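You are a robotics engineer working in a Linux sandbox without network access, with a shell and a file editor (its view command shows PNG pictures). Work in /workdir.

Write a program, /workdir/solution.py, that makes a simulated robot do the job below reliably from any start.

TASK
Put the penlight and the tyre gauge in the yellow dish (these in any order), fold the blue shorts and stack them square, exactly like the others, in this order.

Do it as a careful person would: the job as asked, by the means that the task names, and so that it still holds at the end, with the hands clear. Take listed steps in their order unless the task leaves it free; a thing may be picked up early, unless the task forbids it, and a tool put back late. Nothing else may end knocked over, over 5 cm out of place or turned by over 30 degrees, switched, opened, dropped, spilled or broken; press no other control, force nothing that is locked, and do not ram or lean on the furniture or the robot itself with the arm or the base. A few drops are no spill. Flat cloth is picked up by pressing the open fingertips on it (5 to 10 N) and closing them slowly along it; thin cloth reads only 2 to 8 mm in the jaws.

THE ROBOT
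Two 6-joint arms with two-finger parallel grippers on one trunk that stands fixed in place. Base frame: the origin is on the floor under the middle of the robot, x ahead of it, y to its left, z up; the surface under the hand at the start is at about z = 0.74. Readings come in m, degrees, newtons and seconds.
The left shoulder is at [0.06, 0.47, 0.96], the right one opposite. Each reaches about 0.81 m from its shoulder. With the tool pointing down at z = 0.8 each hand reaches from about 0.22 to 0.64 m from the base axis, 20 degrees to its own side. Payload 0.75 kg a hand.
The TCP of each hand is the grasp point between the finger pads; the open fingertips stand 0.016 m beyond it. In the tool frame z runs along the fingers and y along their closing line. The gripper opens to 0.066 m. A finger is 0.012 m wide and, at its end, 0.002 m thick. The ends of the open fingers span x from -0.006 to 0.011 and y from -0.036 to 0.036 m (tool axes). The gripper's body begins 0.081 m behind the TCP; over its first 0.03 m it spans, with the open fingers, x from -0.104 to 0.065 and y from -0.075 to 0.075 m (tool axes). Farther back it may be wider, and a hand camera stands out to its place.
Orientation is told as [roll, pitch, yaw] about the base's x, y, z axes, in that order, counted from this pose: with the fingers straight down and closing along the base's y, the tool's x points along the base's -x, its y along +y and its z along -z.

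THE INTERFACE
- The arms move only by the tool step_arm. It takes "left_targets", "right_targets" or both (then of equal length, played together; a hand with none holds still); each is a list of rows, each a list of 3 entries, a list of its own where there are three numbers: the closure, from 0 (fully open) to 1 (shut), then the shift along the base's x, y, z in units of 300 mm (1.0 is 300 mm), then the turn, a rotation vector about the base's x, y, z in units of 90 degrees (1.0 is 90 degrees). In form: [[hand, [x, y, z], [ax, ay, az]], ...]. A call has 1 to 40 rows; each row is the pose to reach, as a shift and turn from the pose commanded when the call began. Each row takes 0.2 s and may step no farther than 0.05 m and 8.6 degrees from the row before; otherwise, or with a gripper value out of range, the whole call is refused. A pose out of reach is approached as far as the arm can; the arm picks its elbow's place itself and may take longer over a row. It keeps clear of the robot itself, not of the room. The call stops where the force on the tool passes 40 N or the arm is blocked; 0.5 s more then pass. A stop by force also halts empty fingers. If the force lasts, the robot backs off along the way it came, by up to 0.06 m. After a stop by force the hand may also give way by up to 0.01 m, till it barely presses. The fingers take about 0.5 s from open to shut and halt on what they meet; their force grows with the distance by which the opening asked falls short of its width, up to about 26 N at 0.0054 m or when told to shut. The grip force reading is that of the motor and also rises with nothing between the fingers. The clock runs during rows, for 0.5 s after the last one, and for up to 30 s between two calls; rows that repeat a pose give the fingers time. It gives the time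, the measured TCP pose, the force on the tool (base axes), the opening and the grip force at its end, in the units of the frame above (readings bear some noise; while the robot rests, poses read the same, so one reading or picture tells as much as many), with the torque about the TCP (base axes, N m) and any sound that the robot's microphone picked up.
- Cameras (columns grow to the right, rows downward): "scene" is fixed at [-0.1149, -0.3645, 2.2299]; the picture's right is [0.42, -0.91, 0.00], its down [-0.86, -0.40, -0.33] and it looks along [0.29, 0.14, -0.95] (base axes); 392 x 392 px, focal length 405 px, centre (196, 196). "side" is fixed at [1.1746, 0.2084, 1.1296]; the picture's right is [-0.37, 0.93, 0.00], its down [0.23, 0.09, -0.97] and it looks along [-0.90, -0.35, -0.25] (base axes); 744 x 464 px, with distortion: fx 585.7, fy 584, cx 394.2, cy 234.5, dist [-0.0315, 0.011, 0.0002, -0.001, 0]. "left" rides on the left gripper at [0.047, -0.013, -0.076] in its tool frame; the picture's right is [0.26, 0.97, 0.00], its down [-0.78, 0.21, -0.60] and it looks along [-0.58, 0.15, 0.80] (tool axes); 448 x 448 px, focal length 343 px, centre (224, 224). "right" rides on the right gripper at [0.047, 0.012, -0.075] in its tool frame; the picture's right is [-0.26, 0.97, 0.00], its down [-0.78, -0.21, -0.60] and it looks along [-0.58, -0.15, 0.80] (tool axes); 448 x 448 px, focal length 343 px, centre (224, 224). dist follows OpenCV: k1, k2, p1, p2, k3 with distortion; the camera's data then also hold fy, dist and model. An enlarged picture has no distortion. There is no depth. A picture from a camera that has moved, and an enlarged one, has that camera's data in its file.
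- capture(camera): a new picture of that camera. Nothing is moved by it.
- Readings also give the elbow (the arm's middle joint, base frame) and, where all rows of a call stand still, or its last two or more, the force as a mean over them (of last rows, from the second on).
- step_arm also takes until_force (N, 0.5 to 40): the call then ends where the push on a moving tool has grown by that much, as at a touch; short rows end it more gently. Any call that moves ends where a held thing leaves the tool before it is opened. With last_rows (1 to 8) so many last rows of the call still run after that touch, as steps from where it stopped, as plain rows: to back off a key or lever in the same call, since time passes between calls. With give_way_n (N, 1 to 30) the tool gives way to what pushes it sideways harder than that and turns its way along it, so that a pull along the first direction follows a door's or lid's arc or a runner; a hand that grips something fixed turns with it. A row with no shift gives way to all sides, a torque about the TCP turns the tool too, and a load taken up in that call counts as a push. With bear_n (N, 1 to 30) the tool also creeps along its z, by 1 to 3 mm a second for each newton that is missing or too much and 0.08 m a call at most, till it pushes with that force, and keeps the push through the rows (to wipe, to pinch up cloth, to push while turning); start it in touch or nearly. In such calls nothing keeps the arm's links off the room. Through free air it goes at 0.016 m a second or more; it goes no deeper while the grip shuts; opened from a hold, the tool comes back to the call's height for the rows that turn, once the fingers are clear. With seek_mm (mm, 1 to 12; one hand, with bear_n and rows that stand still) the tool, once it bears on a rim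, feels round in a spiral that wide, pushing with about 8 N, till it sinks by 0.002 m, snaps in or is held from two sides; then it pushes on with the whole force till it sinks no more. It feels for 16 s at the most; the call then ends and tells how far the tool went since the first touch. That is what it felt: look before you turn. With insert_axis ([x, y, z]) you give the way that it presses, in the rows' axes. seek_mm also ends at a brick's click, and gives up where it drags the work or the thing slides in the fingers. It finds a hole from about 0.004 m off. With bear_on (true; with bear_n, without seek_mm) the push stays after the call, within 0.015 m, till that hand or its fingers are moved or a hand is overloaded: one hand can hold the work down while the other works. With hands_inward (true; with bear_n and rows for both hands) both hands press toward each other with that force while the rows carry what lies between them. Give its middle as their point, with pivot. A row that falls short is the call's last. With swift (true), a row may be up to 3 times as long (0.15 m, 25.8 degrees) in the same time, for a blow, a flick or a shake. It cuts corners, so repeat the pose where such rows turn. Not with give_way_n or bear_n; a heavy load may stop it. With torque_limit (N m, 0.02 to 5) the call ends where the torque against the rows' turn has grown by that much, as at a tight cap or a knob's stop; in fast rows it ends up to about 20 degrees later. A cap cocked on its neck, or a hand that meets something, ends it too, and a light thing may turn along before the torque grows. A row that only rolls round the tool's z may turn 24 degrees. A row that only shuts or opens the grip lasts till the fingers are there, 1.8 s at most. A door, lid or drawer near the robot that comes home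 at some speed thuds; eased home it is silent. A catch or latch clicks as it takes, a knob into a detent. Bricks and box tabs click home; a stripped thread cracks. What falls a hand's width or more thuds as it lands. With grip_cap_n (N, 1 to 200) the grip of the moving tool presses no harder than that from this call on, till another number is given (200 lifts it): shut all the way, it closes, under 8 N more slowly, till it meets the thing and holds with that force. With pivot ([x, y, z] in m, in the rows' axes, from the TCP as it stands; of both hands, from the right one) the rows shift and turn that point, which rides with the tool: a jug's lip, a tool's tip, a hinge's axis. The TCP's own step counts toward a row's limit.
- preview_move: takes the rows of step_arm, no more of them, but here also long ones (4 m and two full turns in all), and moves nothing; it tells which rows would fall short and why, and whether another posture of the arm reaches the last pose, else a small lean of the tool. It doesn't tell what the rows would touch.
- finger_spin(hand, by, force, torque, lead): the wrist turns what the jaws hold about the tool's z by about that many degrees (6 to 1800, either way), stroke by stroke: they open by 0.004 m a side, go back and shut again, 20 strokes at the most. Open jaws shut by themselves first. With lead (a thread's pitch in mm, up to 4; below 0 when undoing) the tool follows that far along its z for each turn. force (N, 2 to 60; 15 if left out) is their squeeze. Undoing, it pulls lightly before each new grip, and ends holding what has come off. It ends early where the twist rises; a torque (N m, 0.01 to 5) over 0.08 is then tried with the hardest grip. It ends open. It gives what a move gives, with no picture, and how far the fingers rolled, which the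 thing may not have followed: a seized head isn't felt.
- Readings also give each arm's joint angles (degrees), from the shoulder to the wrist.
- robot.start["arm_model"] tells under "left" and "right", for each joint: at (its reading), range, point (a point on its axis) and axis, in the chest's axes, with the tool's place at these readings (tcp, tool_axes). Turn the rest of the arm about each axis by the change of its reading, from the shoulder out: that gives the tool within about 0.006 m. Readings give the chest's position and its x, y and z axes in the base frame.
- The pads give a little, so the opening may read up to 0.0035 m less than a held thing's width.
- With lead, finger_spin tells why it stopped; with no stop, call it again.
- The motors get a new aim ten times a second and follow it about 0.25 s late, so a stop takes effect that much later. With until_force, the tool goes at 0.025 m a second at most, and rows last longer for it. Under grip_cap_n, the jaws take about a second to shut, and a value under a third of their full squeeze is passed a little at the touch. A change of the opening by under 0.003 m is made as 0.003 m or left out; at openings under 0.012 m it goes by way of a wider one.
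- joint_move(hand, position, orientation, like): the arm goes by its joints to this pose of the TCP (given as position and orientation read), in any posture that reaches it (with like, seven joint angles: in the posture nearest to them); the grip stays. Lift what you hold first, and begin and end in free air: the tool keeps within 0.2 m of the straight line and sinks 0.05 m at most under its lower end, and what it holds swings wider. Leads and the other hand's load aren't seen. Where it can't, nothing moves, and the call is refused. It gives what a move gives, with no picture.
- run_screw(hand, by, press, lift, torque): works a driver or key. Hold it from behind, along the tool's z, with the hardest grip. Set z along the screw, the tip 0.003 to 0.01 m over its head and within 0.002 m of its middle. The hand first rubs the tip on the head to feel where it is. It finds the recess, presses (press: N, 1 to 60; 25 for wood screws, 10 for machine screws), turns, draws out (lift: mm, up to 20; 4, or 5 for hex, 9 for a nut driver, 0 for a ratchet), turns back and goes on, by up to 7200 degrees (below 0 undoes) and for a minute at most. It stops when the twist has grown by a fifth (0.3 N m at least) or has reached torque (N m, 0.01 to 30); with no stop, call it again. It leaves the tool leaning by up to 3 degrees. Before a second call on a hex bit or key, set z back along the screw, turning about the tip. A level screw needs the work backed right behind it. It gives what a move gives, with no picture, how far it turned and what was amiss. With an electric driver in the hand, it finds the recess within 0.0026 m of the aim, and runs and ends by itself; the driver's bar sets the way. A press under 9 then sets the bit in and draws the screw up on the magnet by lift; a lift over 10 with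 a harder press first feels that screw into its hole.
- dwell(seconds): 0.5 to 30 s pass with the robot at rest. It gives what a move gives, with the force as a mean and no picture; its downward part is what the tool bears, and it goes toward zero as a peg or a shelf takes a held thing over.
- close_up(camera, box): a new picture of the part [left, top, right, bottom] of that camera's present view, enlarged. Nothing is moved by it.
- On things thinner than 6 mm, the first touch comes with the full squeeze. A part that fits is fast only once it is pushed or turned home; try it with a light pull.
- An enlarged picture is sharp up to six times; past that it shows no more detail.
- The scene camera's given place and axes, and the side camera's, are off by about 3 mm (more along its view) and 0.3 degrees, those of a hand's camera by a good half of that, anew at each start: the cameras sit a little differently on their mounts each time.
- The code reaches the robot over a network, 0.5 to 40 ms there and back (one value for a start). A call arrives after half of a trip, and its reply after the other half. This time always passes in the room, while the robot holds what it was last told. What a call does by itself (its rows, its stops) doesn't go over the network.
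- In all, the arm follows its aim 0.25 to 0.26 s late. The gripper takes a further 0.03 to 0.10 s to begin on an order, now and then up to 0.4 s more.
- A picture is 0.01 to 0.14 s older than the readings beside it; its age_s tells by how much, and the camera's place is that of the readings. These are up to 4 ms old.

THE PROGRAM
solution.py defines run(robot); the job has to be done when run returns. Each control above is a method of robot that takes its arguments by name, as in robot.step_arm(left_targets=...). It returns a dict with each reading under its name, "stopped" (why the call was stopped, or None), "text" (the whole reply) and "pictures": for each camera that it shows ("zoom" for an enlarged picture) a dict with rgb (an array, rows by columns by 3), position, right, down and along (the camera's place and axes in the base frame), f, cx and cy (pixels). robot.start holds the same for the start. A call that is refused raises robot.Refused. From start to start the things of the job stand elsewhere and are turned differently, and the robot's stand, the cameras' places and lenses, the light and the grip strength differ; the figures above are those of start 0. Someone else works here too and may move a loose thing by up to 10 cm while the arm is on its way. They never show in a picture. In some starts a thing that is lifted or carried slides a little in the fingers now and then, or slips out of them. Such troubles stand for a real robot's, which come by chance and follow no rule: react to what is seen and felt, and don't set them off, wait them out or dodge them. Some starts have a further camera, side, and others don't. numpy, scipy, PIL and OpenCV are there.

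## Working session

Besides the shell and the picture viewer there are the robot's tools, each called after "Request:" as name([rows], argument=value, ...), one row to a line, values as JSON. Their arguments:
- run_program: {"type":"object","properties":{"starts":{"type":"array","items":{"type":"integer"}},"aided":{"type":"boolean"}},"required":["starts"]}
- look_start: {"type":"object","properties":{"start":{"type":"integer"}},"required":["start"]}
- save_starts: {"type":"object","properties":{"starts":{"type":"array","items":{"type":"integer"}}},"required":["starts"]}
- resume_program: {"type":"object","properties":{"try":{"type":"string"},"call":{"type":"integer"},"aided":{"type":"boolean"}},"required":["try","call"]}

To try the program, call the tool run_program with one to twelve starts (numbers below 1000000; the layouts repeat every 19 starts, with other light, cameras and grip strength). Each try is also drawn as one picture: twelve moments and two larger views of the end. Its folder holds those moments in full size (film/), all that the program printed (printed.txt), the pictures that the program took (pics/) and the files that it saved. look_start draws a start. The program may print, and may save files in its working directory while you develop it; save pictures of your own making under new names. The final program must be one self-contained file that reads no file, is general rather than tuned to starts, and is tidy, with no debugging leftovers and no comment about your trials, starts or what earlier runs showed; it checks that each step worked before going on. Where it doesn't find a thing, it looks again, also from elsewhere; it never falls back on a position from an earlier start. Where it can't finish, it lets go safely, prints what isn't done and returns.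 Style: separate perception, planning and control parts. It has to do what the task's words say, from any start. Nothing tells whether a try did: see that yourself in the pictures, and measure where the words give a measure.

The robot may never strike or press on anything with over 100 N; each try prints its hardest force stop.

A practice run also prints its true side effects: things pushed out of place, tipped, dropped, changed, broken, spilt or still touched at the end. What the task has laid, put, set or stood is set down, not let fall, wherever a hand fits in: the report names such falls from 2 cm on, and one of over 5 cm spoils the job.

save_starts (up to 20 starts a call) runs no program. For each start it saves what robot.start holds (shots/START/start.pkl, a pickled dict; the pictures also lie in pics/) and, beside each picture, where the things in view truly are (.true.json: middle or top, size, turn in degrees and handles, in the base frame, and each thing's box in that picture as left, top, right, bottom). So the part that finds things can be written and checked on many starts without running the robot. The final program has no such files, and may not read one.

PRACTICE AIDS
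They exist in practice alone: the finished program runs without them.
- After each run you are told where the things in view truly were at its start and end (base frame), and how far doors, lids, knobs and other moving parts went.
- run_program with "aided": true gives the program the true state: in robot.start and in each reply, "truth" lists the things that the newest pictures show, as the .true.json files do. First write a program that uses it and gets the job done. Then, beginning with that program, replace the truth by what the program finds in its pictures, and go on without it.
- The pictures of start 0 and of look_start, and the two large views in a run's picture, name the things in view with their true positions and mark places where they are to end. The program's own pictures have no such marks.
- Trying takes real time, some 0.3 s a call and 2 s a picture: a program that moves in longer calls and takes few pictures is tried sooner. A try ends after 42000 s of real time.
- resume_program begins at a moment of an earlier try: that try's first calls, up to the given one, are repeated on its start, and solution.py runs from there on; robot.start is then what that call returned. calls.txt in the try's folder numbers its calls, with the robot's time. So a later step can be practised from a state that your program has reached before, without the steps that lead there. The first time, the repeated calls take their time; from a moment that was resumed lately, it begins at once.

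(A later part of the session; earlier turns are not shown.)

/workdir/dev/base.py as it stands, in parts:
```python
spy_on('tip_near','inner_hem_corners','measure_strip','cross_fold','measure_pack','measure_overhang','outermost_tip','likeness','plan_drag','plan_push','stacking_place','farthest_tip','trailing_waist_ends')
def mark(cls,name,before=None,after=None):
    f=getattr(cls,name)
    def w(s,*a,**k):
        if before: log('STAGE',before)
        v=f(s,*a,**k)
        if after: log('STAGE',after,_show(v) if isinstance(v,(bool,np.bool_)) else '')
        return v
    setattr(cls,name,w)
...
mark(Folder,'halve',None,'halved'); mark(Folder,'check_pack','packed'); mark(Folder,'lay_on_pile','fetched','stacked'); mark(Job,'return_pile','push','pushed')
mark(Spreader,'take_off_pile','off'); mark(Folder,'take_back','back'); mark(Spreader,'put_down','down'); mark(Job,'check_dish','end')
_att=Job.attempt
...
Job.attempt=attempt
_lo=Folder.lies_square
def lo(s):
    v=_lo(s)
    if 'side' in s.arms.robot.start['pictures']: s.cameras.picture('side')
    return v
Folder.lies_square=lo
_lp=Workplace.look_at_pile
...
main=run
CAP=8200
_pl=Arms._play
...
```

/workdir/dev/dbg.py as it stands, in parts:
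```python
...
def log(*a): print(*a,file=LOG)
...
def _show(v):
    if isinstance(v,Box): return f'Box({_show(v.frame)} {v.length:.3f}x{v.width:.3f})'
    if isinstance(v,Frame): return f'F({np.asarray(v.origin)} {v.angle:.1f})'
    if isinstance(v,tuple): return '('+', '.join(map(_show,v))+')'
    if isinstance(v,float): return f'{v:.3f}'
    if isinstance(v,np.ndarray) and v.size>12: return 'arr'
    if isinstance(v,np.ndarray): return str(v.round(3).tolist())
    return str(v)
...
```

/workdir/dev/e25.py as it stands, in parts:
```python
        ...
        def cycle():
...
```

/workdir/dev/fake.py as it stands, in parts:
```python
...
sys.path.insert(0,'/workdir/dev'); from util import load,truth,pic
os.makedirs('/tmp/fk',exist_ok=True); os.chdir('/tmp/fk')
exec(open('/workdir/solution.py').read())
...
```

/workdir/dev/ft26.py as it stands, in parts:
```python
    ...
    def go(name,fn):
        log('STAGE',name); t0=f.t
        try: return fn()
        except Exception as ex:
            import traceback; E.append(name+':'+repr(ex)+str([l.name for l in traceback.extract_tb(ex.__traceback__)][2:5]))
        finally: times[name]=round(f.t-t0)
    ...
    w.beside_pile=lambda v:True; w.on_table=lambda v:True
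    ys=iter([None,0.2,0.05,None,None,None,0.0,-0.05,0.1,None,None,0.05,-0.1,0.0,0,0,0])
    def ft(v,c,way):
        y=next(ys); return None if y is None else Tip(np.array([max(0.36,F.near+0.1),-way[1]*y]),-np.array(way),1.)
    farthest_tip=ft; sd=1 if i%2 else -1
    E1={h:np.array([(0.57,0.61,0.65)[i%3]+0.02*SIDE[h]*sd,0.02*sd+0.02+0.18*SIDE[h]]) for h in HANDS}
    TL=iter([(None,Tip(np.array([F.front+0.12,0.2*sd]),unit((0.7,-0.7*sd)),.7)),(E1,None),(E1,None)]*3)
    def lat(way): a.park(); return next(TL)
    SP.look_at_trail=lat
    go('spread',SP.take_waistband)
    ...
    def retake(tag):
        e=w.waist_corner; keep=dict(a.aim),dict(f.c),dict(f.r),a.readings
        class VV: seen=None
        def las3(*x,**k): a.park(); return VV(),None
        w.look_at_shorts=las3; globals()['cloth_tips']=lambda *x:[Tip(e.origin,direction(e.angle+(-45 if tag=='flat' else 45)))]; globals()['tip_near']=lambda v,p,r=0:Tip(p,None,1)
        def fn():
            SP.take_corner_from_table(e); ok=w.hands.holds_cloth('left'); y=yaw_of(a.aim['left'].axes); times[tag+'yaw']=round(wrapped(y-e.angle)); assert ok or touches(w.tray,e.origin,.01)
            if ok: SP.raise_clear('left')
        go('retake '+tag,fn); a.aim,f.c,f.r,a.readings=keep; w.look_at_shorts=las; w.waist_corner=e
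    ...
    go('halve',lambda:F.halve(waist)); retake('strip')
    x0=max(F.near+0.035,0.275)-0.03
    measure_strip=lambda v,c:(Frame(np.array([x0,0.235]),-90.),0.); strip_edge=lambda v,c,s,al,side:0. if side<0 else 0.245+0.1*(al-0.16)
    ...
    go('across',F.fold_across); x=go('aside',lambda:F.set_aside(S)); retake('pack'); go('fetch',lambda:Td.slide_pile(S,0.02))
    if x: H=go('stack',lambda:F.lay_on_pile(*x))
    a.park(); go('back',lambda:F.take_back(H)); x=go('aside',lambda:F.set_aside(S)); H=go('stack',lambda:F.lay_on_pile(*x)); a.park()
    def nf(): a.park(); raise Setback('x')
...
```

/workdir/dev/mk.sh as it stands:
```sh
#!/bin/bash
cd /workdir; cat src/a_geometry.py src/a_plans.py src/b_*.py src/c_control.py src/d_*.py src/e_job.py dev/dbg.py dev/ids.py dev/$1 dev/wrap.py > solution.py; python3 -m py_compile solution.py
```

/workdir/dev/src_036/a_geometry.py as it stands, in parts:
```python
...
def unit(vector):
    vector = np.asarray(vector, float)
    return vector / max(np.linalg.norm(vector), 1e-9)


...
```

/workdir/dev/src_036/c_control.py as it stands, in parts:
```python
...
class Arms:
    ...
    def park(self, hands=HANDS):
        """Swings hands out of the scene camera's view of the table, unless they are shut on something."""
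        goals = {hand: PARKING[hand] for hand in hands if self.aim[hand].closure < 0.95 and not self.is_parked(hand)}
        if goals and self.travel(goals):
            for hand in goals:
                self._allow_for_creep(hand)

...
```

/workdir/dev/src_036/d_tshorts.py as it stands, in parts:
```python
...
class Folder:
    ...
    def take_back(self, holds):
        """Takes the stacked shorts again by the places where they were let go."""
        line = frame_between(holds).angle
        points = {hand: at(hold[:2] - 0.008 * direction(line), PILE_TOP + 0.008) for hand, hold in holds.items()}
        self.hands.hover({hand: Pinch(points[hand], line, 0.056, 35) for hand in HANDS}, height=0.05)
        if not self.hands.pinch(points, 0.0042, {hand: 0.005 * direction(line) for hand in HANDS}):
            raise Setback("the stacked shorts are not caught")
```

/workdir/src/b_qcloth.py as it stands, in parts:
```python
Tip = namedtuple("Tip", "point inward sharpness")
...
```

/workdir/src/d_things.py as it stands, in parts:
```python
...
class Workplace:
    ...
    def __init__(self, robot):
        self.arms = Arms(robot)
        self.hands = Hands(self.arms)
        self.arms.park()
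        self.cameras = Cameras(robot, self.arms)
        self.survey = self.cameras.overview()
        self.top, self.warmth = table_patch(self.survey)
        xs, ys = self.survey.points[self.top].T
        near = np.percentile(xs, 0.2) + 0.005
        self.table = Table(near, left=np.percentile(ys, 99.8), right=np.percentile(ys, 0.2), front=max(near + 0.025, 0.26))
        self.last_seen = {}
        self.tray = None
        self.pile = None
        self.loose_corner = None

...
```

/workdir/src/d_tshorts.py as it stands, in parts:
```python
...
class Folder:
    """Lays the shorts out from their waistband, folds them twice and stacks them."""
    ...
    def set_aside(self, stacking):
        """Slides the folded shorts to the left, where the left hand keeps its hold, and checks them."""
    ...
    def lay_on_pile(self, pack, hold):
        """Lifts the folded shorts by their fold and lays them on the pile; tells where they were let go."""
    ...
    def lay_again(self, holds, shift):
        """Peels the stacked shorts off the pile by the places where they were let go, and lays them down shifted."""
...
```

```bash
cd /workdir && python3 - <<'E'
import re
p='dev/base.py'; s=open(p).read()
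s=s.replace("'farthest_tip','trailing_waist_ends')","'farthest_tip','waistband_ends','trails_broadly','trailing_corner')")
s=s.replace("mark(Folder,'take_back','back')","mark(Folder,'lay_again','back','stacked')")
s=s.replace('''_lo=Folder.lies_square
def lo(s):
    v=_lo(s)
''','''_lo=Folder.correction
def lo(s,pack):
    v=_lo(s,pack); log('   = correction',_show(v))
''').replace("Folder.lies_square=lo","Folder.correction=lo").replace("CAP=8200","CAP=14000")
open(p,'w').write(s)
p='dev/ft26.py'; s=open(p).read()
s=s.replace("waist_corner","loose_corner")
s=s.replace('''    TL=iter([(None,Tip(np.array([F.front+0.12,0.2*sd]),unit((0.7,-0.7*sd)),.7)),(E1,None),(E1,None)]*3)
    def lat(way): a.park(); return next(TL)
''','''    TB=iter([False,True]*9); trails_broadly=lambda *x:next(TB); trailing_corner=lambda *x:Tip(np.array([F.front+0.12,0.2*sd]),unit((0.7,-0.7*sd)),.7); waistband_ends=lambda *x:E1
    def lat(): a.park(); return None,None
''')
s=s.replace("(0.57,0.61,0.65)[i%3]","(0.6,0.64,0.68)[i%3]")
s=s.replace("-np.array(way),1.)","-np.array(way),next(SH))").replace("    def ft(v,c,way):","    SH=itertools.cycle([.6,.6,.6,.6,.7])\n    def ft(v,c,way):")
s=s.replace("ys=iter([None,0.2,0.05,None,None,None,0.0,-0.05,0.1,None,None,0.05,-0.1,0.0,0,0,0])","ys=iter([None,0.2,0.05,0.05,0.05,0.0,None,None,None,0.0,-0.05,0.1,None,None,0.05,-0.1,0.0,0,0,0,0,0,0,0,0,0,0,0,0])")
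s=s.replace("else 45)))]","else 45)),.7)]")
s=s.replace("x0=max(F.near+0.035,0.275)-0.03","x0=np.clip(F.near+0.047,0.275,0.372)-0.03")
s=s.replace("go('back',lambda:F.take_back(H)); x=go('aside',lambda:F.set_aside(S)); H=go('stack',lambda:F.lay_on_pile(*x)); a.park()","H=go('back',lambda:F.lay_again(H,np.array([-0.012,0.012]))); a.park(); H=go('back',lambda:F.lay_again(H,np.array([0.012,-0.012]))); a.park()")
open(p,'w').write(s)
E
dev/mk.sh base.py && time python3 dev/ft26.py; grep -c BAD /tmp/fk/log.txt
```

```text
0 749 [ 0.24  0.47 -0.93  0.26] ['fetch:AttributeError("\'NoneType\' object has no attribute \'world\'")[\'slide_pile\', \'pile_offset\']', 'room2:AttributeError("\'NoneType\' object has no attribute \'world\'")[\'slide_pile\', \'pile_offset\']'] {'relay': array([ 0.33, -0.02]), 'flatyaw': 134, 'stripyaw': 0, 'packyaw': 0}
1 793 [ 0.19  0.82 -0.6   0.26] ['room:AttributeError("\'NoneType\' object has no attribute \'world\'")[\'slide_pile\', \'pile_offset\']', 'fetch:AttributeError("\'NoneType\' object has no attribute \'world\'")[\'slide_pile\', \'pile_offset\']', 'room2:AttributeError("\'NoneType\' object has no attribute \'world\'")[\'slide_pile\', \'pile_offset\']'] {'relay': array([ 0.28, -0.02]), 'flatyaw': 10, 'stripyaw': 0, 'packyaw': 0}
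2 774 [ 0.33  0.77 -0.56  0.36] ['fetch:AttributeError("\'NoneType\' object has no attribute \'world\'")[\'slide_pile\', \'pile_offset\']', 'room2:AttributeError("\'NoneType\' object has no attribute \'world\'")[\'slide_pile\', \'pile_offset\']'] {'relay': array([ 0.42, -0.02]), 'flatyaw': 10, 'stripyaw': 0, 'packyaw': 0}
3 790 [ 0.18  0.6  -0.82  0.26] ['fetch:AttributeError("\'NoneType\' object has no attribute \'world\'")[\'slide_pile\', \'pile_offset\']', 'room2:AttributeError("\'NoneType\' object has no attribute \'world\'")[\'slide_pile\', \'pile_offset\']'] {'relay': array([ 0.28, -0.02]), 'flatyaw': 10, 'stripyaw': 0, 'packyaw': 0}
4 782 [ 0.28  0.71 -0.72  0.31] ['fetch:AttributeError("\'NoneType\' object has no attribute \'world\'")[\'slide_pile\', \'pile_offset\']', 'room2:AttributeError("\'NoneType\' object has no attribute \'world\'")[\'slide_pile\', \'pile_offset\']'] {'relay': array([ 0.37, -0.02]), 'flatyaw': 10, 'stripyaw': 0, 'packyaw': 0}
5 795 [ 0.18  0.72 -0.68  0.26] ['room:AttributeError("\'NoneType\' object has no attribute \'world\'")[\'slide_pile\', \'pile_offset\']', 'fetch:AttributeError("\'NoneType\' object has no attribute \'world\'")[\'slide_pile\', \'pile_offset\']', 'room2:AttributeError("\'NoneType\' object has no attribute \'world\'")[\'slide_pile\', \'pile_offset\']'] {'relay': array([ 0.28, -0.02]), 'flatyaw': 10, 'stripyaw': 0, 'packyaw': 0}
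6 790 [ 0.18  0.6  -0.82  0.26] ['fetch:AttributeError("\'NoneType\' object has no attribute \'world\'")[\'slide_pile\', \'pile_offset\']', 'room2:AttributeError("\'NoneType\' object has no attribute \'world\'")[\'slide_pile\', \'pile_offset\']'] {'relay': array([ 0.28, -0.02]), 'flatyaw': 10, 'stripyaw': 0, 'packyaw': 0}
7 788 [ 0.28  0.62 -0.82  0.31] ['fetch:AttributeError("\'NoneType\' object has no attribute \'world\'")[\'slide_pile\', \'pile_offset\']', 'room2:AttributeError("\'NoneType\' object has no attribute \'world\'")[\'slide_pile\', \'pile_offset\']'] {'relay': array([ 0.37, -0.02]), 'flatyaw': 10, 'stripyaw': 0, 'packyaw': 0}
8 789 [ 0.33  0.76 -0.66  0.36] ['room:AttributeError("\'NoneType\' object has no attribute \'world\'")[\'slide_pile\', \'pile_offset\']', 'fetch:AttributeError("\'NoneType\' object has no attribute \'world\'")[\'slide_pile\', \'pile_offset\']', 'room2:AttributeError("\'NoneType\' object has no attribute \'world\'")[\'slide_pile\', \'pile_offset\']'] {'relay': array([ 0.42, -0.02]), 'flatyaw': 10, 'stripyaw': 0, 'packyaw': 0}
9 794 [ 0.18  0.7  -0.72  0.26] ['room:AttributeError("\'NoneType\' object has no attribute \'world\'")[\'slide_pile\', \'pile_offset\']', 'fetch:AttributeError("\'NoneType\' object has no attribute \'world\'")[\'slide_pile\', \'pile_offset\']', 'room2:AttributeError("\'NoneType\' object has no attribute \'world\'")[\'slide_pile\', \'pile_offset\']'] {'relay': array([ 0.28, -0.02]), 'flatyaw': 10, 'stripyaw': 0, 'packyaw': 0}
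10 789 [ 0.28  0.61 -0.82  0.31] ['fetch:AttributeError("\'NoneType\' object has no attribute \'world\'")[\'slide_pile\', \'pile_offset\']', 'room2:AttributeError("\'NoneType\' object has no attribute \'world\'")[\'slide_pile\', \'pile_offset\']'] {'relay': array([ 0.37, -0.02]), 'flatyaw': 10, 'stripyaw': 0, 'packyaw': 0}
11 791 [ 0.18  0.55 -0.86  0.26] ['fetch:AttributeError("\'NoneType\' object has no attribute \'world\'")[\'slide_pile\', \'pile_offset\']', 'room2:AttributeError("\'NoneType\' object has no attribute \'world\'")[\'slide_pile\', \'pile_offset\']'] {'relay': array([ 0.28, -0.02]), 'flatyaw': 10, 'stripyaw': 0, 'packyaw': 0}
12 802 [ 0.23  0.66 -0.77  0.26] ['room:AttributeError("\'NoneType\' object has no attribute \'world\'")[\'slide_pile\', \'pile_offset\']', 'fetch:AttributeError("\'NoneType\' object has no attribute \'world\'")[\'slide_pile\', \'pile_offset\']', 'room2:AttributeError("\'NoneType\' object has no attribute \'world\'")[\'slide_pile\', \'pile_offset\']'] {'relay': array([ 0.32, -0.02]), 'flatyaw': 10, 'stripyaw': 0, 'packyaw': 0}
13 793 [ 0.33  0.76 -0.66  0.35] ['room:AttributeError("\'NoneType\' object has no attribute \'world\'")[\'slide_pile\', \'pile_offset\']', 'fetch:AttributeError("\'NoneType\' object has no attribute \'world\'")[\'slide_pile\', \'pile_offset\']', 'room2:AttributeError("\'NoneType\' object has no attribute \'world\'")[\'slide_pile\', \'pile_offset\']'] {'relay': array([ 0.42, -0.02]), 'flatyaw': 10, 'stripyaw': 0, 'packyaw': 0}
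14 750 [ 0.23  0.56 -0.86  0.26] ['fetch:AttributeError("\'NoneType\' object has no attribute \'world\'")[\'slide_pile\', \'pile_offset\']', 'room2:AttributeError("\'NoneType\' object has no attribute \'world\'")[\'slide_pile\', \'pile_offset\']'] {'relay': array([ 0.32, -0.02]), 'flatyaw': 134, 'stripyaw': 0, 'packyaw': 0}
15 781 [ 0.28  0.72 -0.71  0.31] ['fetch:AttributeError("\'NoneType\' object has no attribute \'world\'")[\'slide_pile\', \'pile_offset\']', 'room2:AttributeError("\'NoneType\' object has no attribute \'world\'")[\'slide_pile\', \'pile_offset\']'] {'relay': array([ 0.37, -0.02]), 'flatyaw': 10, 'stripyaw': 0, 'packyaw': 0}
16 788 [ 0.25  0.66 -0.77  0.27] ['fetch:AttributeError("\'NoneType\' object has no attribute \'world\'")[\'slide_pile\', \'pile_offset\']', 'room2:AttributeError("\'NoneType\' object has no attribute \'world\'")[\'slide_pile\', \'pile_offset\']'] {'relay': array([ 0.34, -0.02]), 'flatyaw': 10, 'stripyaw': 0, 'packyaw': 0}
17 793 [ 0.23  0.56 -0.81  0.26] ['fetch:AttributeError("\'NoneType\' object has no attribute \'world\'")[\'slide_pile\', \'pile_offset\']', 'room2:AttributeError("\'NoneType\' object has no attribute \'world\'")[\'slide_pile\', \'pile_offset\']'] {'relay': array([ 0.32, -0.02]), 'flatyaw': 10, 'stripyaw': 0, 'packyaw': 0}
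18 748 [ 0.18  0.5  -0.92  0.26] ['fetch:AttributeError("\'NoneType\' object has no attribute \'world\'")[\'slide_pile\', \'pile_offset\']', 'room2:AttributeError("\'NoneType\' object has no attribute \'world\'")[\'slide_pile\', \'pile_offset\']'] {'relay': array([ 0.28, -0.02]), 'flatyaw': 134, 'stripyaw': 0, 'packyaw': 0}
0
real	3m9.746s
user	3m6.335s
sys	0m2.414s
```

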